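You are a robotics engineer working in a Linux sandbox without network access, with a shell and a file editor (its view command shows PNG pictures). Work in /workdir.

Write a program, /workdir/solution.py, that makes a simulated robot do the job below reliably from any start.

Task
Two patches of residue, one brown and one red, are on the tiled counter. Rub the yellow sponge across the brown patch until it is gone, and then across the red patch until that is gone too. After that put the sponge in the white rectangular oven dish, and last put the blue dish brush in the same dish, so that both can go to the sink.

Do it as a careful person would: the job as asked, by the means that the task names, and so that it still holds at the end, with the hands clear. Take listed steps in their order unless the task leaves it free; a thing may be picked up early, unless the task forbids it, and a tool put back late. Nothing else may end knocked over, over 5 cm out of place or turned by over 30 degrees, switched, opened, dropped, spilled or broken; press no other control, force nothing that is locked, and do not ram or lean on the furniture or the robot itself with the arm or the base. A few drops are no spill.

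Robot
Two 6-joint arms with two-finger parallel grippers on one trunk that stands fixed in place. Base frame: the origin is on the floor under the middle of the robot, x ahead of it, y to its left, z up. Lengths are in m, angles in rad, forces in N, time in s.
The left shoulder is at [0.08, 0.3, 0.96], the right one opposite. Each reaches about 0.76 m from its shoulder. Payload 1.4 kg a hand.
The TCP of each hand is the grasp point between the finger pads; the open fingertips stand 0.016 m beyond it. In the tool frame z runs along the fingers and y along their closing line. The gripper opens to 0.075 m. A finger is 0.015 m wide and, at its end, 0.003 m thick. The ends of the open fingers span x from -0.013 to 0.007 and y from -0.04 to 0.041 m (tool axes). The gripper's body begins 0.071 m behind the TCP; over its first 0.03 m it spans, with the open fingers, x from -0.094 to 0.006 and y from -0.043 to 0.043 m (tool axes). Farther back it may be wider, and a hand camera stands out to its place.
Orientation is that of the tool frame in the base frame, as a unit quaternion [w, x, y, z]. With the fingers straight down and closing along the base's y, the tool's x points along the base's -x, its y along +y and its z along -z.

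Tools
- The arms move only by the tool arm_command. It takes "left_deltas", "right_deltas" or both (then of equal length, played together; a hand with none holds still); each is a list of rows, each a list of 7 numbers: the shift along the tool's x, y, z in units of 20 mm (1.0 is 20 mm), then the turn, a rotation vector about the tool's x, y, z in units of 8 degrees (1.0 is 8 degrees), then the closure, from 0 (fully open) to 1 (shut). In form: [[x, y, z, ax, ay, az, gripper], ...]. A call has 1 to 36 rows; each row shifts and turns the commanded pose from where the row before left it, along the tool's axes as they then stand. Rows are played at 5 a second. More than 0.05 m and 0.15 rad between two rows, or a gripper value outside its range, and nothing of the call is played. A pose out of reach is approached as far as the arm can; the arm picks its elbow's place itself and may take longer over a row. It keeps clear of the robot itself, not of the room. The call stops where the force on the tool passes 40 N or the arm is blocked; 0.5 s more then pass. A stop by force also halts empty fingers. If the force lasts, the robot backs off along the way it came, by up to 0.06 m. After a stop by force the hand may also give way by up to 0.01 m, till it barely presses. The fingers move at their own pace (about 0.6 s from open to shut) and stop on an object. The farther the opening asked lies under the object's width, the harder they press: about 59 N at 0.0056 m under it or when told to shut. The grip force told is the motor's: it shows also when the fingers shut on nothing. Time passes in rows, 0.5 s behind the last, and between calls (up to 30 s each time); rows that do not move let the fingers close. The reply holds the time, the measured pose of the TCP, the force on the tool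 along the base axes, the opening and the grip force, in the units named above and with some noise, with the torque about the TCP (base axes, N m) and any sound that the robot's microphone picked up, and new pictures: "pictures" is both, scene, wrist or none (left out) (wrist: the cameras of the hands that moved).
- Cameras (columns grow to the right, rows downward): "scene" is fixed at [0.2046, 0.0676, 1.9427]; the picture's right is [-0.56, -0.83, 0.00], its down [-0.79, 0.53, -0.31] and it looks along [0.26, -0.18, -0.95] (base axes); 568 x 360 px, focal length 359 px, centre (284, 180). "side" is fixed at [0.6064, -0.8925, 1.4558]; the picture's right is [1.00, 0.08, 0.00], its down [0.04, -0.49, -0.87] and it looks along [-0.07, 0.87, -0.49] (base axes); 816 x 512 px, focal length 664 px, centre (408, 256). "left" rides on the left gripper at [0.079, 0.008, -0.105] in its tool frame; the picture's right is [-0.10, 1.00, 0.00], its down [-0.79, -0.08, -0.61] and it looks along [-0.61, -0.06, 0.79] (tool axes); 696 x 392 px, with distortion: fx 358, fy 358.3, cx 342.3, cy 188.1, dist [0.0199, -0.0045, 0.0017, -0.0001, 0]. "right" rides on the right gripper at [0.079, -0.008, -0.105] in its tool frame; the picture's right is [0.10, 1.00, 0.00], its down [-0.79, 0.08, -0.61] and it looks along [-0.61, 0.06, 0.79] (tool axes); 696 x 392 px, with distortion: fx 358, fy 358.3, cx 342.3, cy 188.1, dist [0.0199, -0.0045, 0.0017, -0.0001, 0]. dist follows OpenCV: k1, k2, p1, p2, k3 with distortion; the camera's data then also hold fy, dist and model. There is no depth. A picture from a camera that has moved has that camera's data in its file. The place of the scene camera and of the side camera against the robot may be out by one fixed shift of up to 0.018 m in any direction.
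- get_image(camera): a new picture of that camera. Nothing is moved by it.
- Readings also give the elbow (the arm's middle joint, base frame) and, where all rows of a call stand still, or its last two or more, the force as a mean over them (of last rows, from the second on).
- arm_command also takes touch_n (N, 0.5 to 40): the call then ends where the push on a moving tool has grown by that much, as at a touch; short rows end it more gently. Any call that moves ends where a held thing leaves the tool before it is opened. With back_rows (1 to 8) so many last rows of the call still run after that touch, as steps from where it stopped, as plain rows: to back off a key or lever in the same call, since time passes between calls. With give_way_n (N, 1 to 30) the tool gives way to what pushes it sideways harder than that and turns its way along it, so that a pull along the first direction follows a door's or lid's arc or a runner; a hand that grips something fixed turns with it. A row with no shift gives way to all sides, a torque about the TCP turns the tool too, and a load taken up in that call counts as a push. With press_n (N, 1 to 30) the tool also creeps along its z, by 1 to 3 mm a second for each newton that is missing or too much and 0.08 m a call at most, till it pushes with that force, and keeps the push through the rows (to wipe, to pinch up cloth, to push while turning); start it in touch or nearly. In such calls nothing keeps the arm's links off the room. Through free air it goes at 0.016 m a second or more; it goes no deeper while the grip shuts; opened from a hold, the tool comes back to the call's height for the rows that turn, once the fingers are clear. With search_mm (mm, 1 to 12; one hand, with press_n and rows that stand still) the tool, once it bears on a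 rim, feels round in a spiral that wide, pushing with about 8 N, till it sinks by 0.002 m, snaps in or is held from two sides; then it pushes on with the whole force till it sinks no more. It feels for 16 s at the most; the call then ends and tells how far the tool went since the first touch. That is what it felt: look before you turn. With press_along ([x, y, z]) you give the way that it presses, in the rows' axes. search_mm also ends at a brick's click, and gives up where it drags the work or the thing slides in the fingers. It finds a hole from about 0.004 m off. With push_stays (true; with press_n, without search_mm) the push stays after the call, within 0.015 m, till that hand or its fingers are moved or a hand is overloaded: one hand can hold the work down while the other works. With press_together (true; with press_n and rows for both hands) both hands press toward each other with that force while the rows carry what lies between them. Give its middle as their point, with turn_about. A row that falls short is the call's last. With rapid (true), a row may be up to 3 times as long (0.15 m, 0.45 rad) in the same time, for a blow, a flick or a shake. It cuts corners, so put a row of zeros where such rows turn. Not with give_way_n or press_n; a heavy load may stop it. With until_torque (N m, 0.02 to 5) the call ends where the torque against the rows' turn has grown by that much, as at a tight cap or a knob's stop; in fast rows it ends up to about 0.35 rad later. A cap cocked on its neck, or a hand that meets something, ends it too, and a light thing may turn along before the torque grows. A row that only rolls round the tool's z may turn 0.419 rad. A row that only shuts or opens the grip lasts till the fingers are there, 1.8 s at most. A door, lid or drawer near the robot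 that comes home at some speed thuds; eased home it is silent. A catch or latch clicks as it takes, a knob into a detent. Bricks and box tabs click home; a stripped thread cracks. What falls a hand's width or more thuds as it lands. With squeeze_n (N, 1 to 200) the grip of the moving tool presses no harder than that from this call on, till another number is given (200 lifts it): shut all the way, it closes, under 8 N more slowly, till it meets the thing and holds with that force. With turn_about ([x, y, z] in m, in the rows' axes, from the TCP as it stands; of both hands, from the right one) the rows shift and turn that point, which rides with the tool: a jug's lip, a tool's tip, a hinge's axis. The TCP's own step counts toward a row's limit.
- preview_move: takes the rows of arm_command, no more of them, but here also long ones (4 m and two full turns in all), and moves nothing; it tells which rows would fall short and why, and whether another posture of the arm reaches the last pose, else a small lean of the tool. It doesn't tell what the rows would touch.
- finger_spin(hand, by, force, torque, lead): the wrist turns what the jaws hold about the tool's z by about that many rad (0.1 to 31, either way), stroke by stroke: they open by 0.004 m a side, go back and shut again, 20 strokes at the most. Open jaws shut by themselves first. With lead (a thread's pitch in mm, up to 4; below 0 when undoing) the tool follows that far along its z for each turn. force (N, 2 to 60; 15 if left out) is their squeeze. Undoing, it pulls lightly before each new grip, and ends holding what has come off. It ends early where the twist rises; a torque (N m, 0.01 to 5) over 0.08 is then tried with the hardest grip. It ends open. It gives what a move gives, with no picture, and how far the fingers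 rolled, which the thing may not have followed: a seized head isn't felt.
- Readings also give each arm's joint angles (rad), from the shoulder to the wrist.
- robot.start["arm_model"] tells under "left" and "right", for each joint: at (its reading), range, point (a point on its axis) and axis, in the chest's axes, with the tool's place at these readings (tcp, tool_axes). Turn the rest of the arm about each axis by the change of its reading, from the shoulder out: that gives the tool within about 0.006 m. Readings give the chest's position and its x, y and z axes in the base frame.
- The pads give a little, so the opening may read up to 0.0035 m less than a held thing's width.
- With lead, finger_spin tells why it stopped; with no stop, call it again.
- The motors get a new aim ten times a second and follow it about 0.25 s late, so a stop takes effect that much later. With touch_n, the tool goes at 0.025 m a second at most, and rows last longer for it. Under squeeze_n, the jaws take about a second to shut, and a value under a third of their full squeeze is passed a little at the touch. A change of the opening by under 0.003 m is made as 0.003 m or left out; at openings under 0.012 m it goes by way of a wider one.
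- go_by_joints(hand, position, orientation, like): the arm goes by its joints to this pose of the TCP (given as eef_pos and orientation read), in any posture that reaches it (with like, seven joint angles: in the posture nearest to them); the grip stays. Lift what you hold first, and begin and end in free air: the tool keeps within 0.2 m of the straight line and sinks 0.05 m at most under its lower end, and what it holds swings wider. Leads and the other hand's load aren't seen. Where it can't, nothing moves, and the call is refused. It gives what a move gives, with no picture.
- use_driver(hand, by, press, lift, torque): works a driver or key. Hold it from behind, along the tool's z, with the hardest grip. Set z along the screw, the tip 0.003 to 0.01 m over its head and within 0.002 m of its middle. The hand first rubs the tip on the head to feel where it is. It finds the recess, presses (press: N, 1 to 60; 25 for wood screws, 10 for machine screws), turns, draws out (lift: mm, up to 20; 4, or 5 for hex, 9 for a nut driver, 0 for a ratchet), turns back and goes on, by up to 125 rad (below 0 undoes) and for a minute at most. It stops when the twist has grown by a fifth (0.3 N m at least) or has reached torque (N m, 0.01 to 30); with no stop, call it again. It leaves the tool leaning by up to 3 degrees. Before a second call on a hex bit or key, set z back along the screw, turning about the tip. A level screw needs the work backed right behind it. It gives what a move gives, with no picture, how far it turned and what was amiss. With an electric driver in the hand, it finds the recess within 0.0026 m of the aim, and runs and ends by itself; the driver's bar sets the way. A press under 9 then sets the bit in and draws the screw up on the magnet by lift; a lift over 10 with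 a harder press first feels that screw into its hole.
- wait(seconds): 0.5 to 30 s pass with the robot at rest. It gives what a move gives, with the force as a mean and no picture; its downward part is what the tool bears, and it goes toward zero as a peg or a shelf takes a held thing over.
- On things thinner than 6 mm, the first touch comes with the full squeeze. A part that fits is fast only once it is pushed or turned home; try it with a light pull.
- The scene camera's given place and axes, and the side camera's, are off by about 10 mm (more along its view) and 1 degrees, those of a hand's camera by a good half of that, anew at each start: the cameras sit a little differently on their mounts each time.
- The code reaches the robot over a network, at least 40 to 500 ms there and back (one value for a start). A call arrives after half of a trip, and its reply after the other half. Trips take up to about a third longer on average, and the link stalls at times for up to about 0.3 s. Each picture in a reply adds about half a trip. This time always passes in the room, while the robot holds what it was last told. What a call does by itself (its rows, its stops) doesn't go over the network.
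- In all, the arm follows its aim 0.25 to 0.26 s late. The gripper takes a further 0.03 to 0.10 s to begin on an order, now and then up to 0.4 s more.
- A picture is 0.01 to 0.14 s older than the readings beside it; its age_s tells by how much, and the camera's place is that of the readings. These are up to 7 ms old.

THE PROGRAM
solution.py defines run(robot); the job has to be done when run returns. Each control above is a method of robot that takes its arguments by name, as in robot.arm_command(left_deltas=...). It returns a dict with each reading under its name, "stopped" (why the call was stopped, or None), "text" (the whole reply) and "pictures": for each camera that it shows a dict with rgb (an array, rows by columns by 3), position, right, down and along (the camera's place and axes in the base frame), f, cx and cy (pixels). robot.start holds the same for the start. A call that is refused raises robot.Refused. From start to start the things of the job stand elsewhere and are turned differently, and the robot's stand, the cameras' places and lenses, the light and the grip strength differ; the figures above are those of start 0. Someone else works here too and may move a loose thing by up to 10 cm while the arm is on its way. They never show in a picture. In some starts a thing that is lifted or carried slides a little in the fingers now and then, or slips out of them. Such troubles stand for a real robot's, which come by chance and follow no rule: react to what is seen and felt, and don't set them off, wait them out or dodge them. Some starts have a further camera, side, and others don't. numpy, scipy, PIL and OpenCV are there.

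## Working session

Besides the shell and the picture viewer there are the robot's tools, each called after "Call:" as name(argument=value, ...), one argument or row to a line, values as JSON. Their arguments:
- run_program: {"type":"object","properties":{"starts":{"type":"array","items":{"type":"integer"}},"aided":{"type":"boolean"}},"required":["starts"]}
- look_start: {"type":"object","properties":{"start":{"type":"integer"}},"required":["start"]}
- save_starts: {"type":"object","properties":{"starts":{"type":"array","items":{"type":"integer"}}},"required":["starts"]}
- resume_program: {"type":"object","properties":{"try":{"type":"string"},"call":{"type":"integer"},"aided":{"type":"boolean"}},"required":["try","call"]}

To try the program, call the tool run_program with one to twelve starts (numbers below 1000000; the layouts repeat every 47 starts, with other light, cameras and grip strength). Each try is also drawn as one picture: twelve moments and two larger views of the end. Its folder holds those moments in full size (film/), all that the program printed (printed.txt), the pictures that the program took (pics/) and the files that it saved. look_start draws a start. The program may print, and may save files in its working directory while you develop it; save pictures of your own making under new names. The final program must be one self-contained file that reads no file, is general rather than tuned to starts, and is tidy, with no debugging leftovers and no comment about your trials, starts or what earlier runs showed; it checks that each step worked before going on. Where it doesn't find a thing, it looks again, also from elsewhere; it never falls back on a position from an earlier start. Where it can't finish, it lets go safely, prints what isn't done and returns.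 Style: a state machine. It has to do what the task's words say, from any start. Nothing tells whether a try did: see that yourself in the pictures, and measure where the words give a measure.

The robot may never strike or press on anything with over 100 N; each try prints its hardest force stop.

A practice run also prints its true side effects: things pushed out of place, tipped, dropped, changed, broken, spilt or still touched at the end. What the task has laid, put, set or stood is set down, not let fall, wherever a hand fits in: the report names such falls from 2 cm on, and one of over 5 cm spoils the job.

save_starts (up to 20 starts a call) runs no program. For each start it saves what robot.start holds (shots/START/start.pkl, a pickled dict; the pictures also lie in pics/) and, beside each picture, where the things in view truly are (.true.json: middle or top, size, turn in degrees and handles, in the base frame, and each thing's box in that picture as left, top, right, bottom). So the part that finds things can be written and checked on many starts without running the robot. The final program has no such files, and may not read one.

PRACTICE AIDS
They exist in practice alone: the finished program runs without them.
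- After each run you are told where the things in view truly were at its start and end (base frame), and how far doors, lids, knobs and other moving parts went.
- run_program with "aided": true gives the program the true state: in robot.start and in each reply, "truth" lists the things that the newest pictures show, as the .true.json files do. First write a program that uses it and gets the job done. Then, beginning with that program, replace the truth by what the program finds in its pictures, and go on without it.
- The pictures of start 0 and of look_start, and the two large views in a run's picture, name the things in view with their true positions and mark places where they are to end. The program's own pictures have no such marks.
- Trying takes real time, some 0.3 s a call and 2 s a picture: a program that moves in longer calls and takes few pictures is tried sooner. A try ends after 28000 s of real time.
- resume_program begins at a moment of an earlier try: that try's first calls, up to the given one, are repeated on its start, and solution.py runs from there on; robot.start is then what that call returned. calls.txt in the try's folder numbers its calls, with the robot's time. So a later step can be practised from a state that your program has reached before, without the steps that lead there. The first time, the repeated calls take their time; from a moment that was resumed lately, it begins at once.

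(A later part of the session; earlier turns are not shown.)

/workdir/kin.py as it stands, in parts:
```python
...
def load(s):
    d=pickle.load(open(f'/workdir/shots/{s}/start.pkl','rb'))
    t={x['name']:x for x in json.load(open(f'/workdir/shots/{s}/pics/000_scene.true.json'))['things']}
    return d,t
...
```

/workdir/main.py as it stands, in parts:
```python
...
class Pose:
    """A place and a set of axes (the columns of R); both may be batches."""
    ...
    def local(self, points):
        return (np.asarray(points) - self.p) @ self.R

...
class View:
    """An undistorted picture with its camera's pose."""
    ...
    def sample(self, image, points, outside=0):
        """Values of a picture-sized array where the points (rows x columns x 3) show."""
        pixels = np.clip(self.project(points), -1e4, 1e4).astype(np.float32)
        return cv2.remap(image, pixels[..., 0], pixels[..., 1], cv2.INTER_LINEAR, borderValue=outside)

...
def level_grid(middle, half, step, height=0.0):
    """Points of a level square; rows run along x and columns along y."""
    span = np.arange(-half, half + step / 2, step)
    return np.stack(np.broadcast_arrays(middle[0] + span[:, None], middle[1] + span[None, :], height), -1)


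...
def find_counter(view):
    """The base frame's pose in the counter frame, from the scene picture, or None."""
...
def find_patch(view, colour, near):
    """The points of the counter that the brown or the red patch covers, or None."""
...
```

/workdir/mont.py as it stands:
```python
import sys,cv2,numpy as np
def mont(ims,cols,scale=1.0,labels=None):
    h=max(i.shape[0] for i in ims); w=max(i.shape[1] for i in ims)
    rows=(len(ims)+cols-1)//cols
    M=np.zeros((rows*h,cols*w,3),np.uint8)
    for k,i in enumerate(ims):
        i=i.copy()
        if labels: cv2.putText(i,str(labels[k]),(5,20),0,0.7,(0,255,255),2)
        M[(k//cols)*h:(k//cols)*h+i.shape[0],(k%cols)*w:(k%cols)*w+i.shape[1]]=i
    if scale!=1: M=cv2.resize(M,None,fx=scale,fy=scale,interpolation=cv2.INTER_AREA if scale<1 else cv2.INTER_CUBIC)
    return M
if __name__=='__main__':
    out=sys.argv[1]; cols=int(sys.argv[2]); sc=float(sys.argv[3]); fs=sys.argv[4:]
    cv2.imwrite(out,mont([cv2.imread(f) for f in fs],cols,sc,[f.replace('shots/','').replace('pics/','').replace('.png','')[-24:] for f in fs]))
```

Call:
run_program(
  starts=[2,5,6,21],
  aided=true,
)

```text
start 2: the program ran to its end; ended at 201 s after 81 calls; force stops 0; side effects: none; picture: runs/015_start2/film.png
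truly, at the start (base frame, m): sponge middle [0.598, 0.086, 0.928]; oven dish middle [0.604, -0.087, 0.942], turned -175.0 degrees; dish brush middle [0.635, -0.332, 0.932], turned -166.0 degrees; top drawer middle [0.628, -0.335, 0.78], slid to 0.0 (shut 0.0, open 0.475); left front burner knob middle [0.414, -0.645, 0.832], turned to 128.0 degrees (shut 0.0, open 170.0); second drawer middle [0.628, -0.335, 0.636], slid to 0.0 (shut 0.0, open 0.475); glass pot lid middle [0.53, 0.65, 0.949], turned -90.0 degrees; right pan cupboard door middle [0.429, 0.135, 0.51], turned to 0.0 degrees (shut 0.0, open 108.0)
truly, at the end (base frame, m): sponge middle [0.537, -0.063, 0.934]; oven dish middle [0.604, -0.087, 0.942], turned -175.0 degrees; dish brush middle [0.602, -0.132, 0.938], turned -165.0 degrees; left front burner knob middle [0.414, -0.645, 0.832], turned to 128.0 degrees (shut 0.0, open 170.0); glass pot lid middle [0.53, 0.65, 0.949], turned -90.0 degrees; top drawer middle [0.628, -0.335, 0.78], slid to 0.0 (shut 0.0, open 0.475); left rear burner knob middle [0.414, -0.755, 0.832], turned to 128.0 degrees (shut 0.0, open 170.0)
truly, parts that move: top drawer slides from 0 (shut) to 475 (open) mm: 0 at the start, 0 to 0 on the way, 0 at the end; left front burner knob turns from 0 (shut) to 170 (open) degrees: 128 at the start, 128 to 128 on the way, 128 at the end; second drawer slides from 0 (shut) to 475 (open) mm: 0 at the start, 0 to 0 on the way, 0 at the end; right pan cupboard door turns from 0 (shut) to 108 (open) degrees: 0 at the start, 0 to 0 on the way, 0 at the end; left rear burner knob turns from 0 (shut) to 170 (open) degrees: 128 at the start, 128 to 128 on the way, 128 at the end; kitchen scale tare button slides from 0 (shut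) to 2 (open) mm: -0 at the start, -0 to -0 on the way, -0 at the end; dial turns from 0 (shut) to 355 (open) degrees: 0 at the start, 0 to 0 on the way, 0 at the end
REVI [l 2.6 l38 r0 o7] DRAW d8 REVI [l 1.4 l36 r0 o-6] TAKE d8 g7 WIPE g7 stains 0 share 1.00 WIPE g7 stains 0 share 1.00 STOW REVI [r 1.1 l30 r0 o35] TAKE d5 g58 STOW REVI Done: t=200

start 5: the program ran to its end; ended at 195 s after 82 calls; force stops 0; side effects: none; picture: runs/015_start5/film.png
truly, at the start (base frame, m): sponge middle [0.591, 0.036, 0.928]; oven dish middle [0.587, -0.162, 0.942], turned -5.0 degrees; dish brush middle [0.55, -0.432, 0.932], turned 93.0 degrees; top drawer middle [0.628, -0.385, 0.78], slid to 0.0 (shut 0.0, open 0.475); glass pot lid middle [0.53, 0.6, 0.949], turned -90.0 degrees; second drawer middle [0.628, -0.385, 0.636], slid to 0.0 (shut 0.0, open 0.475); right pan cupboard door middle [0.429, 0.085, 0.51], turned to 0.0 degrees (shut 0.0, open 108.0)
truly, at the end (base frame, m): sponge middle [0.526, -0.136, 0.934]; oven dish middle [0.587, -0.162, 0.942], turned -5.0 degrees; dish brush middle [0.582, -0.215, 0.938], turned 167.0 degrees; glass pot lid middle [0.53, 0.6, 0.949], turned -90.0 degrees; left front burner knob middle [0.414, -0.695, 0.832], turned to 128.0 degrees (shut 0.0, open 170.0); top drawer middle [0.628, -0.385, 0.78], slid to 0.0 (shut 0.0, open 0.475)
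truly, parts that move: top drawer slides from 0 (shut) to 475 (open) mm: 0 at the start, 0 to 0 on the way, 0 at the end; second drawer slides from 0 (shut) to 475 (open) mm: 0 at the start, 0 to 0 on the way, 0 at the end; right pan cupboard door turns from 0 (shut) to 108 (open) degrees: 0 at the start, 0 to 0 on the way, 0 at the end; kitchen scale tare button slides from 0 (shut) to 2 (open) mm: -0 at the start, -0 to -0 on the way, -0 at the end; dial turns from 0 (shut) to 355 (open) degrees: 0 at the start, 0 to 0 on the way, 0 at the end; left front burner knob turns from 0 (shut) to 170 (open) degrees: 128 at the start, 128 to 128 on the way, 128 at the end
REVI [l 2.3 l39 r0 o-6] TAKE d6 g6 WIPE g6 stains 0 share 1.00 WIPE g6 stains 1 share 1.00 WIPE g6 stains 0 share 1.00 STOW REVI [r 1.3 l30 r8 o-10] TAKE d5 g59 STOW STOW REVI Done: t=194

start 6: the program ran to its end; ended at 163 s after 66 calls; force stops 0; side effects: none; picture: runs/015_start6/film.png
truly, at the start (base frame, m): sponge middle [0.49, -0.405, 0.928]; oven dish middle [0.339, -0.58, 0.942], turned -45.0 degrees; dish brush middle [0.214, -0.707, 0.932], turned 125.0 degrees; top drawer middle [0.207, -0.752, 0.78], slid to 0.0 (shut 0.0, open 0.475)
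truly, at the end (base frame, m): sponge middle [0.314, -0.499, 0.934]; oven dish middle [0.339, -0.58, 0.942], turned -45.0 degrees; dish brush middle [0.335, -0.581, 0.938], turned 168.0 degrees; left front burner knob middle [-0.163, -0.82, 0.832], turned to 128.0 degrees (shut 0.0, open 170.0); top drawer middle [0.207, -0.752, 0.78], slid to 0.0 (shut 0.0, open 0.475)
truly, parts that move: top drawer slides from 0 (shut) to 475 (open) mm: 0 at the start, 0 to 0 on the way, 0 at the end; second drawer slides from 0 (shut) to 475 (open) mm: 0 at the start, 0 to 0 on the way, 0 at the end; kitchen scale tare button slides from 0 (shut) to 2 (open) mm: -0 at the start, -0 to -0 on the way, -0 at the end; right pan cupboard door turns from 0 (shut) to 108 (open) degrees: 0 at the start, 0 to 0 on the way, 0 at the end; dial turns from 0 (shut) to 355 (open) degrees: 0 at the start, 0 to 0 on the way, 0 at the end; third drawer slides from 0 (shut) to 475 (open) mm: 0 at the start, 0 to 0 on the way, 0 at the end; left front burner knob turns from 0 (shut) to 170 (open) degrees: 128 at the start, 128 to 128 on the way, 128 at the end
REVI [r 1.5 l27 r0 o-15] TAKE d4 g5 WIPE g6 stains 0 share 1.00 WIPE g6 stains 14 share 1.00 WIPE g6 stains 0 share 1.00 STOW REVI [r 0.0 l12 r0 o-10] TAKE d4 g60 STOW REVI Done: t=162

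start 21: the program ran to its end; ended at 211 s after 103 calls; force stops 0; side effects: none; picture: runs/015_start21/film.png
truly, at the start (base frame, m): sponge middle [0.592, 0.155, 0.928]; oven dish middle [0.696, -0.117, 0.942], turned 7.0 degrees; dish brush middle [0.653, -0.298, 0.932], turned 177.0 degrees; left front burner knob middle [0.414, -0.595, 0.832], turned to 128.0 degrees (shut 0.0, open 170.0); top drawer middle [0.628, -0.285, 0.78], slid to 0.0 (shut 0.0, open 0.475); second drawer middle [0.628, -0.285, 0.636], slid to 0.0 (shut 0.0, open 0.475); right pan cupboard door middle [0.429, 0.185, 0.51], turned to 0.0 degrees (shut 0.0, open 108.0); left rear burner knob middle [0.414, -0.705, 0.832], turned to 128.0 degrees (shut 0.0, open 170.0)
truly, at the end (base frame, m): sponge middle [0.619, -0.087, 0.934]; oven dish middle [0.696, -0.117, 0.942], turned 7.0 degrees; dish brush middle [0.696, -0.13, 0.938], turned -149.0 degrees; left front burner knob middle [0.414, -0.595, 0.832], turned to 128.0 degrees (shut 0.0, open 170.0); left rear burner knob middle [0.414, -0.705, 0.832], turned to 128.0 degrees (shut 0.0, open 170.0); glass pot lid middle [0.53, 0.7, 0.949], turned -90.0 degrees; top drawer middle [0.628, -0.285, 0.78], slid to 0.0 (shut 0.0, open 0.475)
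truly, parts that move: left front burner knob turns from 0 (shut) to 170 (open) degrees: 128 at the start, 128 to 128 on the way, 128 at the end; top drawer slides from 0 (shut) to 475 (open) mm: 0 at the start, 0 to 0 on the way, 0 at the end; second drawer slides from 0 (shut) to 475 (open) mm: 0 at the start, 0 to 0 on the way, 0 at the end; right pan cupboard door turns from 0 (shut) to 108 (open) degrees: 0 at the start, 0 to 0 on the way, 0 at the end; left rear burner knob turns from 0 (shut) to 170 (open) degrees: 128 at the start, 128 to 128 on the way, 128 at the end; kitchen scale tare button slides from 0 (shut) to 2 (open) mm: -0 at the start, -0 to -0 on the way, -0 at the end; dial turns from 0 (shut) to 355 (open) degrees: 0 at the start, 0 to 0 on the way, 0 at the end
REVI [l 4.4 l19 r0 o3] DRAW d3 REVI [l 3.9 l42 r0 o-7] TAKE d4 g6 WIPE g6 stains 0 share 1.00 WIPE g6 stains 7 share 1.00 WIPE g6 stains 0 share 1.00 STOW SET_ REVI [r 0.5 l39 r0 o-6] TAKE d3 g6 STOW REVI [r 2.2 l42 r0 o65] TAKE d5 g57 STOW STOW REVI Done: t=210
```

```bash
cd /workdir && cat > fin.py <<'E'
# rectified last scene picture of some runs
import sys,glob,json,cv2,re
from main import *
from mont import mont
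def view_of(f):
    d=json.load(open(f[:-3]+'json'));d['rgb']=cv2.imread(f)[...,::-1];return View(d)
def flat(v,y0):
    g=level_grid([.16,y0],.36,.0016)[85:-110,::-1][::-1]
    return np.ascontiguousarray(v.sample(v.rgb,g)[...,::-1])
if __name__=='__main__':
    ims=[];lab=[]
    for pre in sys.argv[1:]:
        for r in sorted(glob.glob('runs/%s*'%pre),key=lambda r:int(r.split('start')[1])):
            fs=sorted(glob.glob(r+'/pics/*scene.png'));v0=view_of(fs[0]);find_counter(v0)
            y=find_patch(v0,'red',np.array([.15,.25,0])).mean(0)[1]
            v=view_of(fs[-1]);v.pose=v0.pose;ims.append(flat(v,y-.25));lab.append(r.split('start')[1])
    cv2.imwrite('v/fin.png',mont(ims,3 if len(ims)!=4 else 2,1,lab))
E
python3 fin.py 015; grep -h "cal \|close\|STOW" runs/015_*/notes.txt
```

```text
 11  22.8  cal left True [ 1.  -0.3  6.2] [-20.5   4. ] [ 0.3 -0.1 -0.3 -0.3  3.8  0.6 -0.4]
 22  50.6  cal right True [-0.1 -3.9  4.8] [3.4 9.4] [-0.1 -0.1  0.1  0.4 -1.6 -0.6  0.6]
 27  67.4  close [167. 147.   0.] 175 -> [166. 145.   0.] -178
 36  91.0  close [153. 164.   0.] 0 -> [145. 162.   0.] -0
 57 143.8 STOW
 68 172.7  close [ 205. -272.    0.] -166 -> [ 209. -270.    0.] -167
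 72 181.0 STOW
 11  18.4  cal left True [-2.9  2.7  1.1] [ 8.3 -5.3] [-0.5 -0.2 -0.1 -0.3  2.2  0.5 -3.3]
 22  41.2  cal right True [-8.1 -0.1 13.1] [16.2 -4. ] [-0.  -0.2  0.   0.2 -0.5 -2.3 -0.8]
 27  54.5  close [161. 166.   0.] 90 -> [162. 167.   0.] 87
 36  74.3  close [156. 166.   0.] -63 -> [153. 169.   0.] -62
 61 133.0 STOW
 71 154.8  close [52. 21.  0.] -0 -> [49. 23.  0.] -1
 75 160.6 STOW
 86 182.5  close [ 225. -287.    0.] 178 -> [ 221. -290.    0.] 177
 90 188.4 STOW
 95 195.4 STOW
 11  21.2  cal left True [ 2.6  0.7 -5.6] [17.8 -5. ] [-1.3 -0.4 -0.  -0.3  1.1  2.6  0.6]
 22  47.1  cal right True [-3.3 -4.1 -7.4] [ 9.2 -5.2] [-0.9 -0.6 -0.1 -0.3  3.1  2.7 -3.9]
 27  62.3  close [160. 147.   0.] -14 -> [155. 147.   0.] -12
 54 130.0 STOW
 65 157.7  close [ 119. -324.    0.] 93 -> [ 120. -319.    0.] 92
 70 166.4 STOW
 75 176.8 STOW
 10  19.2  cal right True [ 4.3 -3.  -8.7] [-0.7 -9. ] [-0.7 -0.2 -0.1  0.2  0.6  1.6 -0.1]
 15  40.1  close [152.  20.   0.] 90 -> [150.  16.   0.] 90
 41 113.0 STOW
 53 137.3  close [ 170. -391.    0.] 170 -> [ 170. -389.    0.] 168
 57 144.1 STOW
```

View /workdir/v/fin.png

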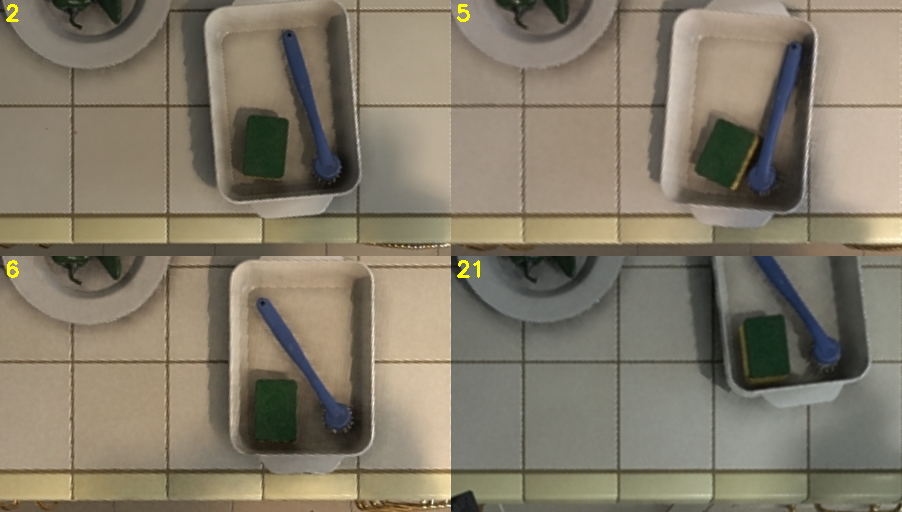

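Call:
run_program(
  starts=[50,51,55,56,57,58,60,61,64,86,89,93],
  aided=true,
)

```text
start 50: the program ran to its end; ended at 172 s after 75 calls; force stops 0; side effects: none; picture: runs/016_start50/film.png
truly, at the start (base frame, m): sponge middle [0.591, 0.164, 0.928]; oven dish middle [0.612, -0.054, 0.942], turned -172.0 degrees; dish brush middle [0.483, -0.328, 0.932], turned 132.0 degrees; top drawer middle [0.628, -0.285, 0.78], slid to 0.0 (shut 0.0, open 0.475); left front burner knob middle [0.414, -0.595, 0.832], turned to 128.0 degrees (shut 0.0, open 170.0); right pan cupboard door middle [0.429, 0.185, 0.51], turned to 0.0 degrees (shut 0.0, open 108.0); second drawer middle [0.628, -0.285, 0.636], slid to 0.0 (shut 0.0, open 0.475)
truly, at the end (base frame, m): sponge middle [0.539, -0.028, 0.934]; oven dish middle [0.612, -0.054, 0.942], turned -172.0 degrees; dish brush middle [0.61, -0.082, 0.938], turned -152.0 degrees; left front burner knob middle [0.414, -0.595, 0.832], turned to 128.0 degrees (shut 0.0, open 170.0); left rear burner knob middle [0.414, -0.705, 0.832], turned to 128.0 degrees (shut 0.0, open 170.0); top drawer middle [0.628, -0.285, 0.78], slid to 0.0 (shut 0.0, open 0.475)
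truly, parts that move: top drawer slides from 0 (shut) to 475 (open) mm: 0 at the start, 0 to 0 on the way, 0 at the end; left front burner knob turns from 0 (shut) to 170 (open) degrees: 128 at the start, 128 to 128 on the way, 128 at the end; right pan cupboard door turns from 0 (shut) to 108 (open) degrees: 0 at the start, 0 to 0 on the way, 0 at the end; second drawer slides from 0 (shut) to 475 (open) mm: 0 at the start, 0 to 0 on the way, 0 at the end; left rear burner knob turns from 0 (shut) to 170 (open) degrees: 128 at the start, 128 to 128 on the way, 128 at the end; kitchen scale tare button slides from 0 (shut) to 2 (open) mm: -0 at the start, -0 to -0 on the way, -0 at the end
REVI [l 1.0 l36 r0 o-6] TAKE d8 g6 WIPE g6 stains 0 share 1.00 WIPE g7 stains 6 share 1.00 WIPE g6 stains 0 share 1.00 STOW REVI [r 1.4 l33 r0 o50] TAKE d5 g57 STOW REVI Done: t=171

start 51: the program ran to its end; ended at 212 s after 85 calls; force stops 0; side effects: none; picture: runs/016_start51/film.png
truly, at the start (base frame, m): sponge middle [0.549, 0.056, 0.928]; oven dish middle [0.55, -0.12, 0.942], turned 0.0 degrees; dish brush middle [0.549, -0.34, 0.932], turned -174.0 degrees; left front burner knob middle [0.364, -0.645, 0.832], turned to 128.0 degrees (shut 0.0, open 170.0); glass pot lid middle [0.48, 0.65, 0.949], turned -90.0 degrees; left rear burner knob middle [0.364, -0.755, 0.832], turned to 128.0 degrees (shut 0.0, open 170.0); top drawer middle [0.578, -0.335, 0.78], slid to 0.0 (shut 0.0, open 0.475)
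truly, at the end (base frame, m): sponge middle [0.474, -0.085, 0.934]; oven dish middle [0.55, -0.12, 0.942], turned 0.0 degrees; dish brush middle [0.551, -0.125, 0.938], turned -153.0 degrees; left front burner knob middle [0.364, -0.645, 0.832], turned to 128.0 degrees (shut 0.0, open 170.0); glass pot lid middle [0.48, 0.65, 0.949], turned -90.0 degrees; left rear burner knob middle [0.364, -0.755, 0.832], turned to 128.0 degrees (shut 0.0, open 170.0); top drawer middle [0.578, -0.335, 0.78], slid to 0.0 (shut 0.0, open 0.475)
truly, parts that move: left front burner knob turns from 0 (shut) to 170 (open) degrees: 128 at the start, 128 to 128 on the way, 128 at the end; left rear burner knob turns from 0 (shut) to 170 (open) degrees: 128 at the start, 128 to 128 on the way, 128 at the end; top drawer slides from 0 (shut) to 475 (open) mm: 0 at the start, 0 to 0 on the way, 0 at the end; second drawer slides from 0 (shut) to 475 (open) mm: 0 at the start, 0 to 0 on the way, 0 at the end; kitchen scale tare button slides from 0 (shut) to 2 (open) mm: -0 at the start, -0 to -0 on the way, -0 at the end; right pan cupboard door turns from 0 (shut) to 108 (open) degrees: 0 at the start, 0 to 0 on the way, 0 at the end; dial turns from 0 (shut) to 355 (open) degrees: 0 at the start, 0 to 0 on the way, 0 at the end; third drawer slides from 0 (shut) to 475 (open) mm: 0 at the start, 0 to 0 on the way, 0 at the end
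REVI [l 1.8 l8 r-0 o1] DRAW d2 REVI [l 1.1 l42 r0 o-7] TAKE d3 g6 WIPE g6 stains 0 share 1.00 WIPE g6 stains 2 share 1.00 WIPE g6 stains 0 share 1.00 STOW REVI [r 0.2 l24 r-0 o-10] TAKE d7 g53 STOW REVI Done: t=212

start 55: the program ran to its end; ended at 188 s after 86 calls; force stops 0; side effects: none; picture: runs/016_start55/film.png
truly, at the start (base frame, m): sponge middle [0.638, 0.173, 0.928]; oven dish middle [0.679, -0.071, 0.942], turned -5.0 degrees; dish brush middle [0.68, -0.31, 0.932], turned -16.0 degrees; top drawer middle [0.678, -0.285, 0.78], slid to 0.0 (shut 0.0, open 0.475); right pan cupboard door middle [0.479, 0.185, 0.51], turned to 0.0 degrees (shut 0.0, open 108.0); second drawer middle [0.678, -0.285, 0.636], slid to 0.0 (shut 0.0, open 0.475)
truly, at the end (base frame, m): sponge middle [0.615, -0.03, 0.934]; oven dish middle [0.679, -0.071, 0.942], turned -5.0 degrees; dish brush middle [0.676, -0.078, 0.938], turned 24.0 degrees; left front burner knob middle [0.464, -0.595, 0.832], turned to 128.0 degrees (shut 0.0, open 170.0); left rear burner knob middle [0.464, -0.705, 0.832], turned to 128.0 degrees (shut 0.0, open 170.0); glass pot lid middle [0.58, 0.7, 0.949], turned -90.0 degrees
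truly, parts that move: top drawer slides from 0 (shut) to 475 (open) mm: 0 at the start, 0 to 0 on the way, 0 at the end; right pan cupboard door turns from 0 (shut) to 108 (open) degrees: 0 at the start, 0 to 0 on the way, 0 at the end; second drawer slides from 0 (shut) to 475 (open) mm: 0 at the start, 0 to 0 on the way, 0 at the end; left rear burner knob turns from 0 (shut) to 170 (open) degrees: 128 at the start, 128 to 128 on the way, 128 at the end; left front burner knob turns from 0 (shut) to 170 (open) degrees: 128 at the start, 128 to 128 on the way, 128 at the end; kitchen scale tare button slides from 0 (shut) to 2 (open) mm: -0 at the start, -0 to -0 on the way, -0 at the end
REVI [l 2.5 l21 r0 o-3] DRAW d1 REVI [l 2.5 l42 r0 o-7] TAKE d7 g6 WIPE g6 stains 0 share 1.00 WIPE g6 stains 2 share 1.00 WIPE g6 stains 0 share 1.00 STOW REVI [r 1.0 l36 r0 o-55] TAKE d12 g57 STOW REVI Done: t=188

start 56: the program ran to its end; ended at 174 s after 83 calls; force stops 0; side effects: none; picture: runs/016_start56/film.png
truly, at the start (base frame, m): sponge middle [0.588, 0.047, 0.928]; oven dish middle [0.533, -0.129, 0.942], turned -178.0 degrees; dish brush middle [0.626, -0.363, 0.932], turned 173.0 degrees; top drawer middle [0.628, -0.335, 0.78], slid to 0.0 (shut 0.0, open 0.475); left front burner knob middle [0.414, -0.645, 0.832], turned to 128.0 degrees (shut 0.0, open 170.0); second drawer middle [0.628, -0.335, 0.636], slid to 0.0 (shut 0.0, open 0.475); glass pot lid middle [0.53, 0.65, 0.949], turned -90.0 degrees; right pan cupboard door middle [0.429, 0.135, 0.51], turned to 0.0 degrees (shut 0.0, open 108.0)
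truly, at the end (base frame, m): sponge middle [0.457, -0.094, 0.934]; oven dish middle [0.533, -0.129, 0.942], turned -178.0 degrees; dish brush middle [0.534, -0.151, 0.938], turned -158.0 degrees; left front burner knob middle [0.414, -0.645, 0.832], turned to 128.0 degrees (shut 0.0, open 170.0); glass pot lid middle [0.53, 0.65, 0.949], turned -90.0 degrees; top drawer middle [0.628, -0.335, 0.78], slid to 0.0 (shut 0.0, open 0.475); left rear burner knob middle [0.414, -0.755, 0.832], turned to 128.0 degrees (shut 0.0, open 170.0)
truly, parts that move: top drawer slides from 0 (shut) to 475 (open) mm: 0 at the start, 0 to 0 on the way, 0 at the end; left front burner knob turns from 0 (shut) to 170 (open) degrees: 128 at the start, 128 to 128 on the way, 128 at the end; second drawer slides from 0 (shut) to 475 (open) mm: 0 at the start, 0 to 0 on the way, 0 at the end; right pan cupboard door turns from 0 (shut) to 108 (open) degrees: 0 at the start, 0 to 0 on the way, 0 at the end; left rear burner knob turns from 0 (shut) to 170 (open) degrees: 128 at the start, 128 to 128 on the way, 128 at the end; kitchen scale tare button slides from 0 (shut) to 2 (open) mm: -0 at the start, -0 to -0 on the way, -0 at the end
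REVI [l 1.0 l39 r0 o-6] TAKE d3 g6 WIPE g7 stains 0 share 1.00 WIPE g7 stains 22 share 1.00 WIPE g6 stains 0 share 1.00 STOW REVI [r 1.0 l27 r0 o35] TAKE d73 [r 0.3 l27 r0 o-10] TAKE d31 [r 0.2 l24 r-0 o-10] TAKE d3 g55 STOW REVI Done: t=174

start 57: the program ran to its end; ended at 210 s after 96 calls; force stops 0; side effects: none; picture: runs/016_start57/film.png
truly, at the start (base frame, m): sponge middle [0.533, 0.116, 0.928]; oven dish middle [0.689, -0.12, 0.942], turned 177.0 degrees; dish brush middle [0.55, -0.353, 0.932], turned -162.0 degrees; left front burner knob middle [0.364, -0.645, 0.832], turned to 128.0 degrees (shut 0.0, open 170.0); left rear burner knob middle [0.364, -0.755, 0.832], turned to 128.0 degrees (shut 0.0, open 170.0); glass pot lid middle [0.48, 0.65, 0.949], turned -90.0 degrees; top drawer middle [0.578, -0.335, 0.78], slid to 0.0 (shut 0.0, open 0.475); raw poblano pepper middle [0.739, 0.242, 0.941], turned 11.0 degrees
truly, at the end (base frame, m): sponge middle [0.626, -0.076, 0.934]; oven dish middle [0.689, -0.12, 0.942], turned 177.0 degrees; dish brush middle [0.681, -0.142, 0.938], turned -163.0 degrees; left front burner knob middle [0.364, -0.645, 0.832], turned to 128.0 degrees (shut 0.0, open 170.0); glass pot lid middle [0.48, 0.65, 0.949], turned -90.0 degrees; left rear burner knob middle [0.364, -0.755, 0.832], turned to 128.0 degrees (shut 0.0, open 170.0); top drawer middle [0.578, -0.335, 0.78], slid to 0.0 (shut 0.0, open 0.475)
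truly, parts that move: left front burner knob turns from 0 (shut) to 170 (open) degrees: 128 at the start, 128 to 128 on the way, 128 at the end; left rear burner knob turns from 0 (shut) to 170 (open) degrees: 128 at the start, 128 to 128 on the way, 128 at the end; top drawer slides from 0 (shut) to 475 (open) mm: 0 at the start, 0 to 0 on the way, 0 at the end; kitchen scale tare button slides from 0 (shut) to 2 (open) mm: -0 at the start, -0 to -0 on the way, -0 at the end; second drawer slides from 0 (shut) to 475 (open) mm: 0 at the start, 0 to 0 on the way, 0 at the end; right pan cupboard door turns from 0 (shut) to 108 (open) degrees: 0 at the start, 0 to 0 on the way, 0 at the end; dial turns from 0 (shut) to 355 (open) degrees: 0 at the start, 0 to 0 on the way, 0 at the end
REVI [l 3.7 l30 r0 o-5] TAKE d4 g6 WIPE g7 stains 0 share 1.00 WIPE g7 stains 3 share 1.00 WIPE g6 stains 0 share 1.00 STOW SET_ REVI [r 0.6 l42 r0 o-7] TAKE d11 g7 STOW REVI [r 1.7 l39 r0 o50] TAKE dNone TAKE: the hand's camera doesn't show the brush RECO REVI [r 1.7 l39 r0 o50] TAKE d1 g59 STOW REVI Done: t=210

start 58: the program ran to its end; ended at 163 s after 75 calls; force stops 0; side effects: none; picture: runs/016_start58/film.png
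truly, at the start (base frame, m): sponge middle [0.541, 0.178, 0.928]; oven dish middle [0.575, -0.082, 0.942], turned 1.0 degrees; dish brush middle [0.565, -0.262, 0.932], turned 8.0 degrees; left front burner knob middle [0.364, -0.595, 0.832], turned to 128.0 degrees (shut 0.0, open 170.0); left rear burner knob middle [0.364, -0.705, 0.832], turned to 128.0 degrees (shut 0.0, open 170.0); charred poblano pepper middle [0.601, -0.697, 0.968], turned 70.0 degrees; raw poblano pepper middle [0.739, 0.292, 0.941], turned 11.0 degrees; glass pot lid middle [0.48, 0.7, 0.949], turned -90.0 degrees
truly, at the end (base frame, m): sponge middle [0.504, -0.045, 0.934]; oven dish middle [0.575, -0.082, 0.942], turned 1.0 degrees; dish brush middle [0.571, -0.114, 0.938], turned 22.0 degrees; left front burner knob middle [0.364, -0.595, 0.832], turned to 128.0 degrees (shut 0.0, open 170.0); left rear burner knob middle [0.364, -0.705, 0.832], turned to 128.0 degrees (shut 0.0, open 170.0); glass pot lid middle [0.48, 0.7, 0.949], turned -90.0 degrees; charred poblano pepper middle [0.601, -0.697, 0.968], turned 70.0 degrees; top drawer middle [0.578, -0.285, 0.78], slid to 0.0 (shut 0.0, open 0.475)
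truly, parts that move: left front burner knob turns from 0 (shut) to 170 (open) degrees: 128 at the start, 128 to 128 on the way, 128 at the end; left rear burner knob turns from 0 (shut) to 170 (open) degrees: 128 at the start, 128 to 128 on the way, 128 at the end; top drawer slides from 0 (shut) to 475 (open) mm: 0 at the start, 0 to 0 on the way, 0 at the end; second drawer slides from 0 (shut) to 475 (open) mm: 0 at the start, 0 to 0 on the way, 0 at the end; kitchen scale tare button slides from 0 (shut) to 2 (open) mm: -0 at the start, -0 to -0 on the way, -0 at the end; right pan cupboard door turns from 0 (shut) to 108 (open) degrees: 0 at the start, 0 to 0 on the way, 0 at the end; third drawer slides from 0 (shut) to 475 (open) mm: 0 at the start, 0 to 0 on the way, 0 at the end; dial turns from 0 (shut) to 355 (open) degrees: 0 at the start, 0 to 0 on the way, 0 at the end
REVI [l 1.6 l39 r4 o-6] TAKE d3 g5 WIPE g5 stains 0 share 1.00 WIPE g5 stains 13 share 1.00 WIPE g5 stains 0 share 1.00 STOW REVI [r 0.3 l24 r0 o-25] TAKE d2 g57 STOW REVI Done: t=162

start 60: the program ran to its end; ended at 183 s after 89 calls; force stops 0; side effects: none; picture: runs/016_start60/film.png
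truly, at the start (base frame, m): sponge middle [0.604, 0.12, 0.928]; oven dish middle [0.537, -0.1, 0.942], turned 177.0 degrees; dish brush middle [0.498, -0.348, 0.932], turned -148.0 degrees; top drawer middle [0.628, -0.335, 0.78], slid to 0.0 (shut 0.0, open 0.475); second drawer middle [0.628, -0.335, 0.636], slid to 0.0 (shut 0.0, open 0.475); glass pot lid middle [0.53, 0.65, 0.949], turned -90.0 degrees; right pan cupboard door middle [0.429, 0.135, 0.51], turned to 0.0 degrees (shut 0.0, open 108.0)
truly, at the end (base frame, m): sponge middle [0.463, -0.059, 0.934]; oven dish middle [0.537, -0.1, 0.942], turned 177.0 degrees; dish brush middle [0.532, -0.122, 0.938], turned -160.0 degrees; left front burner knob middle [0.414, -0.645, 0.832], turned to 128.0 degrees (shut 0.0, open 170.0); glass pot lid middle [0.53, 0.65, 0.949], turned -90.0 degrees; top drawer middle [0.628, -0.335, 0.78], slid to 0.0 (shut 0.0, open 0.475); left rear burner knob middle [0.414, -0.755, 0.832], turned to 128.0 degrees (shut 0.0, open 170.0)
truly, parts that move: top drawer slides from 0 (shut) to 475 (open) mm: 0 at the start, 0 to 0 on the way, 0 at the end; second drawer slides from 0 (shut) to 475 (open) mm: 0 at the start, 0 to 0 on the way, 0 at the end; right pan cupboard door turns from 0 (shut) to 108 (open) degrees: 0 at the start, 0 to 0 on the way, 0 at the end; kitchen scale tare button slides from 0 (shut) to 2 (open) mm: -0 at the start, -0 to -0 on the way, -0 at the end; third drawer slides from 0 (shut) to 475 (open) mm: 0 at the start, 0 to 0 on the way, 0 at the end; left front burner knob turns from 0 (shut) to 170 (open) degrees: 128 at the start, 128 to 128 on the way, 128 at the end; left rear burner knob turns from 0 (shut) to 170 (open) degrees: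 128 at the start, 128 to 128 on the way, 128 at the end
REVI [l 1.6 l19 r0 o3] DRAW d4 REVI [l 0.8 l36 r0 o-6] TAKE d3 g5 WIPE g6 stains 0 share 1.00 WIPE g6 stains 1 share 1.00 WIPE g6 stains 0 share 1.00 STOW REVI [r 0.2 l24 r-0 o-10] TAKE d59 [r 0.2 l24 r-0 o-10] TAKE d7 g59 STOW REVI Done: t=183

start 61: the program ran to its end; ended at 148 s after 65 calls; force stops 0; side effects: none; picture: runs/016_start61/film.png
truly, at the start (base frame, m): sponge middle [0.474, -0.431, 0.928]; oven dish middle [0.381, -0.581, 0.942], turned -40.0 degrees; dish brush middle [0.113, -0.696, 0.932], turned 41.0 degrees; top drawer middle [0.207, -0.752, 0.78], slid to 0.0 (shut 0.0, open 0.475)
truly, at the end (base frame, m): sponge middle [0.351, -0.505, 0.934]; oven dish middle [0.381, -0.581, 0.942], turned -40.0 degrees; dish brush middle [0.379, -0.585, 0.938], turned 166.0 degrees; left front burner knob middle [-0.163, -0.82, 0.832], turned to 128.0 degrees (shut 0.0, open 170.0); top drawer middle [0.207, -0.752, 0.78], slid to 0.0 (shut 0.0, open 0.475)
truly, parts that move: top drawer slides from 0 (shut) to 475 (open) mm: 0 at the start, 0 to 0 on the way, 0 at the end; right pan cupboard door turns from 0 (shut) to 108 (open) degrees: 0 at the start, 0 to 0 on the way, 0 at the end; dial turns from 0 (shut) to 355 (open) degrees: 0 at the start, 0 to 0 on the way, 0 at the end; left front burner knob turns from 0 (shut) to 170 (open) degrees: 128 at the start, 128 to 128 on the way, 128 at the end
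REVI [r 0.9 l33 r0 o-5] TAKE d6 g6 WIPE g7 stains 0 share 1.00 WIPE g6 stains 6 share 1.00 WIPE g6 stains 0 share 1.00 STOW REVI [r 0.1 l12 r0 o-10] TAKE d4 g51 STOW REVI Done: t=147

start 64: the program ran to its end; ended at 198 s after 85 calls; force stops 0; side effects: none; picture: runs/016_start64/film.png
truly, at the start (base frame, m): sponge middle [0.665, 0.15, 0.928]; oven dish middle [0.703, -0.057, 0.942], turned 171.0 degrees; dish brush middle [0.551, -0.317, 0.932], turned 165.0 degrees; top drawer middle [0.678, -0.285, 0.78], slid to 0.0 (shut 0.0, open 0.475); right pan cupboard door middle [0.479, 0.185, 0.51], turned to 0.0 degrees (shut 0.0, open 108.0); second drawer middle [0.678, -0.285, 0.636], slid to 0.0 (shut 0.0, open 0.475)
truly, at the end (base frame, m): sponge middle [0.635, -0.008, 0.934]; oven dish middle [0.703, -0.057, 0.942], turned 171.0 degrees; dish brush middle [0.697, -0.08, 0.938], turned -168.0 degrees; left front burner knob middle [0.464, -0.595, 0.832], turned to 128.0 degrees (shut 0.0, open 170.0); left rear burner knob middle [0.464, -0.705, 0.832], turned to 128.0 degrees (shut 0.0, open 170.0)
truly, parts that move: top drawer slides from 0 (shut) to 475 (open) mm: 0 at the start, 0 to 0 on the way, 0 at the end; right pan cupboard door turns from 0 (shut) to 108 (open) degrees: 0 at the start, 0 to 0 on the way, 0 at the end; second drawer slides from 0 (shut) to 475 (open) mm: 0 at the start, 0 to 0 on the way, 0 at the end; left front burner knob turns from 0 (shut) to 170 (open) degrees: 128 at the start, 128 to 128 on the way, 128 at the end; left rear burner knob turns from 0 (shut) to 170 (open) degrees: 128 at the start, 128 to 128 on the way, 128 at the end; dial turns from 0 (shut) to 355 (open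) degrees: 0 at the start, 0 to 0 on the way, 0 at the end
REVI [l 3.4 l27 r0 o4] DRAW d4 REVI [l 2.4 l42 r0 o-7] TAKE d2 g6 WIPE g6 stains 0 share 1.00 WIPE g7 stains 4 share 1.00 WIPE g6 stains 0 share 1.00 STOW REVI [r 1.9 l45 r0 o50] TAKE d3 g54 STOW REVI Done: t=198

start 86: the program ran to its end; ended at 165 s after 80 calls; force stops 0; side effects: none; picture: runs/016_start86/film.png
truly, at the start (base frame, m): sponge middle [0.595, 0.079, 0.928]; oven dish middle [0.6, -0.12, 0.942], turned 0.0 degrees; dish brush middle [0.512, -0.382, 0.932], turned 17.0 degrees; top drawer middle [0.628, -0.335, 0.78], slid to 0.0 (shut 0.0, open 0.475); left front burner knob middle [0.414, -0.645, 0.832], turned to 128.0 degrees (shut 0.0, open 170.0); second drawer middle [0.628, -0.335, 0.636], slid to 0.0 (shut 0.0, open 0.475); right pan cupboard door middle [0.429, 0.135, 0.51], turned to 0.0 degrees (shut 0.0, open 108.0)
truly, at the end (base frame, m): sponge middle [0.527, -0.083, 0.934]; oven dish middle [0.6, -0.12, 0.942], turned 0.0 degrees; dish brush middle [0.601, -0.151, 0.938], turned 20.0 degrees; left front burner knob middle [0.414, -0.645, 0.832], turned to 128.0 degrees (shut 0.0, open 170.0); top drawer middle [0.628, -0.335, 0.78], slid to 0.0 (shut 0.0, open 0.475); left rear burner knob middle [0.414, -0.755, 0.832], turned to 128.0 degrees (shut 0.0, open 170.0)
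truly, parts that move: top drawer slides from 0 (shut) to 475 (open) mm: 0 at the start, 0 to 0 on the way, 0 at the end; left front burner knob turns from 0 (shut) to 170 (open) degrees: 128 at the start, 128 to 128 on the way, 128 at the end; second drawer slides from 0 (shut) to 475 (open) mm: 0 at the start, 0 to 0 on the way, 0 at the end; right pan cupboard door turns from 0 (shut) to 108 (open) degrees: 0 at the start, 0 to 0 on the way, 0 at the end; left rear burner knob turns from 0 (shut) to 170 (open) degrees: 128 at the start, 128 to 128 on the way, 128 at the end; kitchen scale tare button slides from 0 (shut) to 2 (open) mm: -0 at the start, -0 to -0 on the way, -0 at the end
REVI [l 1.6 l45 r0 o-7] TAKE d16 [l 1.6 l39 r0 o-6] TAKE d12 g7 WIPE g8 stains 0 share 1.00 WIPE g7 stains 9 share 1.00 WIPE g7 stains 0 share 1.00 STOW REVI [r 0.6 l27 r0 o-40] TAKE d3 g50 STOW REVI Done: t=165

start 89: the program ran to its end; ended at 218 s after 90 calls; force stops 0; side effects: none; picture: runs/016_start89/film.png
truly, at the start (base frame, m): sponge middle [0.545, 0.163, 0.928]; oven dish middle [0.613, -0.081, 0.942], turned 172.0 degrees; dish brush middle [0.532, -0.358, 0.932], turned 82.0 degrees; left front burner knob middle [0.364, -0.595, 0.832], turned to 128.0 degrees (shut 0.0, open 170.0); left rear burner knob middle [0.364, -0.705, 0.832], turned to 128.0 degrees (shut 0.0, open 170.0); charred poblano pepper middle [0.601, -0.697, 0.968], turned 70.0 degrees; raw poblano pepper middle [0.739, 0.292, 0.941], turned 11.0 degrees; glass pot lid middle [0.48, 0.7, 0.949], turned -90.0 degrees
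truly, at the end (base frame, m): sponge middle [0.553, -0.037, 0.934]; oven dish middle [0.613, -0.081, 0.942], turned 172.0 degrees; dish brush middle [0.611, -0.11, 0.938], turned 11.0 degrees; left front burner knob middle [0.364, -0.595, 0.832], turned to 128.0 degrees (shut 0.0, open 170.0); left rear burner knob middle [0.364, -0.705, 0.832], turned to 128.0 degrees (shut 0.0, open 170.0); glass pot lid middle [0.48, 0.7, 0.949], turned -90.0 degrees; charred poblano pepper middle [0.601, -0.697, 0.968], turned 70.0 degrees; top drawer middle [0.578, -0.285, 0.78], slid to 0.0 (shut 0.0, open 0.475)
truly, parts that move: left front burner knob turns from 0 (shut) to 170 (open) degrees: 128 at the start, 128 to 128 on the way, 128 at the end; left rear burner knob turns from 0 (shut) to 170 (open) degrees: 128 at the start, 128 to 128 on the way, 128 at the end; kitchen scale tare button slides from 0 (shut) to 2 (open) mm: -0 at the start, -0 to -0 on the way, -0 at the end; top drawer slides from 0 (shut) to 475 (open) mm: 0 at the start, 0 to 0 on the way, 0 at the end; second drawer slides from 0 (shut) to 475 (open) mm: 0 at the start, 0 to 0 on the way, 0 at the end; right pan cupboard door turns from 0 (shut) to 108 (open) degrees: 0 at the start, 0 to 0 on the way, 0 at the end; dial turns from 0 (shut) to 355 (open) degrees: 0 at the start, 0 to 0 on the way, 0 at the end
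REVI [l 1.4 l6 r-0 o1] DRAW d4 REVI [l 1.1 l42 r0 o-7] TAKE d8 g6 WIPE g7 stains 0 share 1.00 WIPE g7 stains 2 share 1.00 WIPE g6 stains 0 share 1.00 STOW REVI [r 1.5 l27 r-8 o-40] TAKE d82 [r 1.2 l24 r0 o-40] TAKE d19 [r 0.9 l27 r0 o-40] TAKE d3 g60 STOW REVI Done: t=217

start 93: the program ran to its end; ended at 136 s after 64 calls; force stops 0; side effects: none; picture: runs/016_start93/film.png
truly, at the start (base frame, m): sponge middle [0.504, -0.414, 0.928]; oven dish middle [0.418, -0.614, 0.942], turned -45.0 degrees; dish brush middle [0.226, -0.728, 0.932], turned 121.0 degrees
truly, at the end (base frame, m): sponge middle [0.396, -0.533, 0.934]; oven dish middle [0.418, -0.614, 0.942], turned -45.0 degrees; dish brush middle [0.409, -0.62, 0.938], turned 161.0 degrees; left front burner knob middle [-0.128, -0.784, 0.832], turned to 128.0 degrees (shut 0.0, open 170.0); top drawer middle [0.242, -0.716, 0.78], slid to 0.0 (shut 0.0, open 0.475); left rear burner knob middle [-0.206, -0.862, 0.832], turned to 128.0 degrees (shut 0.0, open 170.0)
truly, parts that move: dial turns from 0 (shut) to 355 (open) degrees: 0 at the start, 0 to 0 on the way, 0 at the end; left front burner knob turns from 0 (shut) to 170 (open) degrees: 128 at the start, 128 to 128 on the way, 128 at the end; left rear burner knob turns from 0 (shut) to 170 (open) degrees: 128 at the start, 128 to 128 on the way, 128 at the end; kitchen scale tare button slides from 0 (shut) to 2 (open) mm: -0 at the start, -0 to -0 on the way, -0 at the end; right pan cupboard door turns from 0 (shut) to 108 (open) degrees: 0 at the start, 0 to 0 on the way, 0 at the end; top drawer slides from 0 (shut) to 475 (open) mm: 0 at the start, 0 to 0 on the way, 0 at the end
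REVI [r 1.8 l36 r-4 o-6] TAKE d3 g5 WIPE g5 stains 0 share 1.00 WIPE g5 stains 1 share 1.00 WIPE g6 stains 0 share 1.00 STOW REVI [r 0.1 l15 r0 o-10] TAKE d2 g56 STOW REVI Done: t=136
```

```bash
cd /workdir && python3 fin.py 016; cat > tr.py <<'E'
# true motion of the things through a run, and their place in the hand
import sys,pickle,glob
from main import *
np.set_printoptions(precision=0,suppress=True,linewidth=220)
for pre in sys.argv[1:]:
  for r in sorted(glob.glob('runs/%s*'%pre),key=lambda r:int(r.split('start')[1])):
    L=pickle.load(open(r+'/log.pkl','rb'));last={};o=[];st=L[0][2];inh={}
    for i,(n,k,x) in enumerate(L):
        if 'left_eef_pos' in x: st=x
        for t in x.get('truth',[]):
            nm=t['name']
            if nm not in('sponge','dish brush','oven dish'): continue
            c=np.array(t['centre']);held=None
            for h in('left','right'):
                w,a,b,d=st[h+'_orientation'];P=Pose(st[h+'_eef_pos'],Rotation.from_quat([a,b,d,w]).as_matrix())
                if nm!='oven dish' and st[h+'_finger_force']>2 and np.linalg.norm(c-P.p)<(.05 if nm=='sponge' else .12): held=P.local(c)
            if held is not None:
                if nm not in inh or np.linalg.norm(held-inh[nm])>.006: o.append('%d:%s in hand %s%s'%(i,nm[-5:],held*1000,' t%s'%t['tilt'] if 'tilt' in t else ''));inh[nm]=held
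                last.pop(nm,None)
            else:
                inh.pop(nm,None)
                if nm in last and np.linalg.norm(c-last[nm])>.006: o.append('%d:%s MOVED %s'%(i,nm[-5:],(c-last[nm])*1000))
                last[nm]=c
    print(r[5:],' | '.join(o))
E
python3 tr.py 016
```

```text
016_start50 30:ponge in hand [-4.  1. 15.] | 66:brush in hand [-32.   0.  29.] t3 | 67:brush in hand [-19.   1.  44.] t4 | 68:brush in hand [-23.   2.  39.] t6
016_start51 28:ponge MOVED [-12.  18.   0.] | 38:ponge in hand [ 0. -1. 15.] | 40:ponge in hand [-3. -2.  8.] | 76:brush in hand [10. -0.  4.] t1 | 78:brush in hand [12. -6.  7.] t10
016_start55 30:ponge MOVED [-6. -2.  0.] | 39:ponge in hand [-0.  3. 21.] | 53:ponge in hand [ 5. -0. 22.] | 62:ponge in hand [ 6.  7. 24.] | 75:brush in hand [-45.  -0.  53.] t0 | 77:brush in hand [-38.  -6.  54.] t7
016_start56 32:ponge in hand [-0.  5. 15.] | 53:ponge in hand [ 4. -0. 13.] | 55:ponge in hand [ 0.  7. 19.] | 64:brush MOVED [-16. -19.   0.] | 65:brush MOVED [-19. -21.   0.] | 66:brush MOVED [-29. -27.   0.] | 74:brush in hand [ 7. -2.  0.] t4
016_start57 28:ponge in hand [ 0. -1. 11.] | 30:ponge in hand [ 1.  5. 17.] | 40:ponge in hand [-1. -1. 12.] | 52:ponge in hand [-2.  4. 16.] | 64:ponge in hand [  4. -10.  22.] | 66:ponge in hand [-1. -5. 22.] | 76:brush MOVED [48. 17.  0.] | 86:brush in hand [-25.  -0.  43.] t0 | 88:brush in hand [-21.  -5.  45.] t7
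016_start58 29:ponge in hand [ 6. -4. 17.] | 31:ponge in hand [ 7. 13. 25.] | 36:ponge in hand [12.  2. 25.] | 40:ponge in hand [ 9. -3. 21.] | 43:ponge in hand [14. -4. 25.] | 45:ponge in hand [12.  2. 24.] | 47:ponge in hand [ 9. -4. 23.] | 48:ponge in hand [ 9.  2. 23.] | 50:ponge in hand [15. -7. 24.] | 52:ponge in hand [ 7. 12. 26.] | 65:brush in hand [-21.  -1.   8.] t0
016_start60 30:ponge MOVED [-15.   2.   0.] | 39:ponge in hand [ 2. -0. 11.] | 41:ponge in hand [ 2.  4. 15.] | 50:ponge in hand [ 1. -1. 12.] | 62:ponge in hand [ 2.  5. 16.] | 71:brush MOVED [48. 30.  0.] | 73:brush MOVED [9. 5. 0.] | 80:brush in hand [10.  2. -4.] t0
016_start61 19:ponge in hand [-6. -4.  6.] | 27:ponge in hand [-13.  -5.  11.] | 29:ponge in hand [-6. -3.  7.] | 56:brush in hand [-6. -4.  1.] t0 | 58:brush in hand [  8. -12.  -6.] t13
016_start64 30:ponge MOVED [-29.  26.   0.] | 39:ponge in hand [ 7.  1. 16.] | 53:ponge in hand [11. -3. 17.] | 56:ponge in hand [ 6.  0. 15.] | 60:ponge in hand [11. -3. 18.] | 62:ponge in hand [12.  5. 19.] | 75:brush in hand [-27.  -2.  43.] t2
016_start86 33:ponge in hand [-2. -1.  7.] | 69:brush in hand [-43.  -3.  15.] t0
016_start89 28:ponge MOVED [-6.  1.  0.] | 37:ponge in hand [-8.  0. 13.] | 39:ponge in hand [-4.  2. 18.] | 70:brush MOVED [-74.  23.   0.] | 80:brush in hand [-44.   2.  21.] t1
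016_start93 18:ponge in hand [4. 0. 9.] | 55:brush in hand [11.  2.  1.] t0Traceback (most recent call last):
  File "/workdir/fin.py", line 15, in <module>
    y=find_patch(v0,'red',np.array([.15,.25,0])).mean(0)[1]
      ^^^^^^^^^^^^^^^^^^^^^^^^^^^^^^^^^^^^^^^^^^^^^^^
AttributeError: 'NoneType' object has no attribute 'mean'
```

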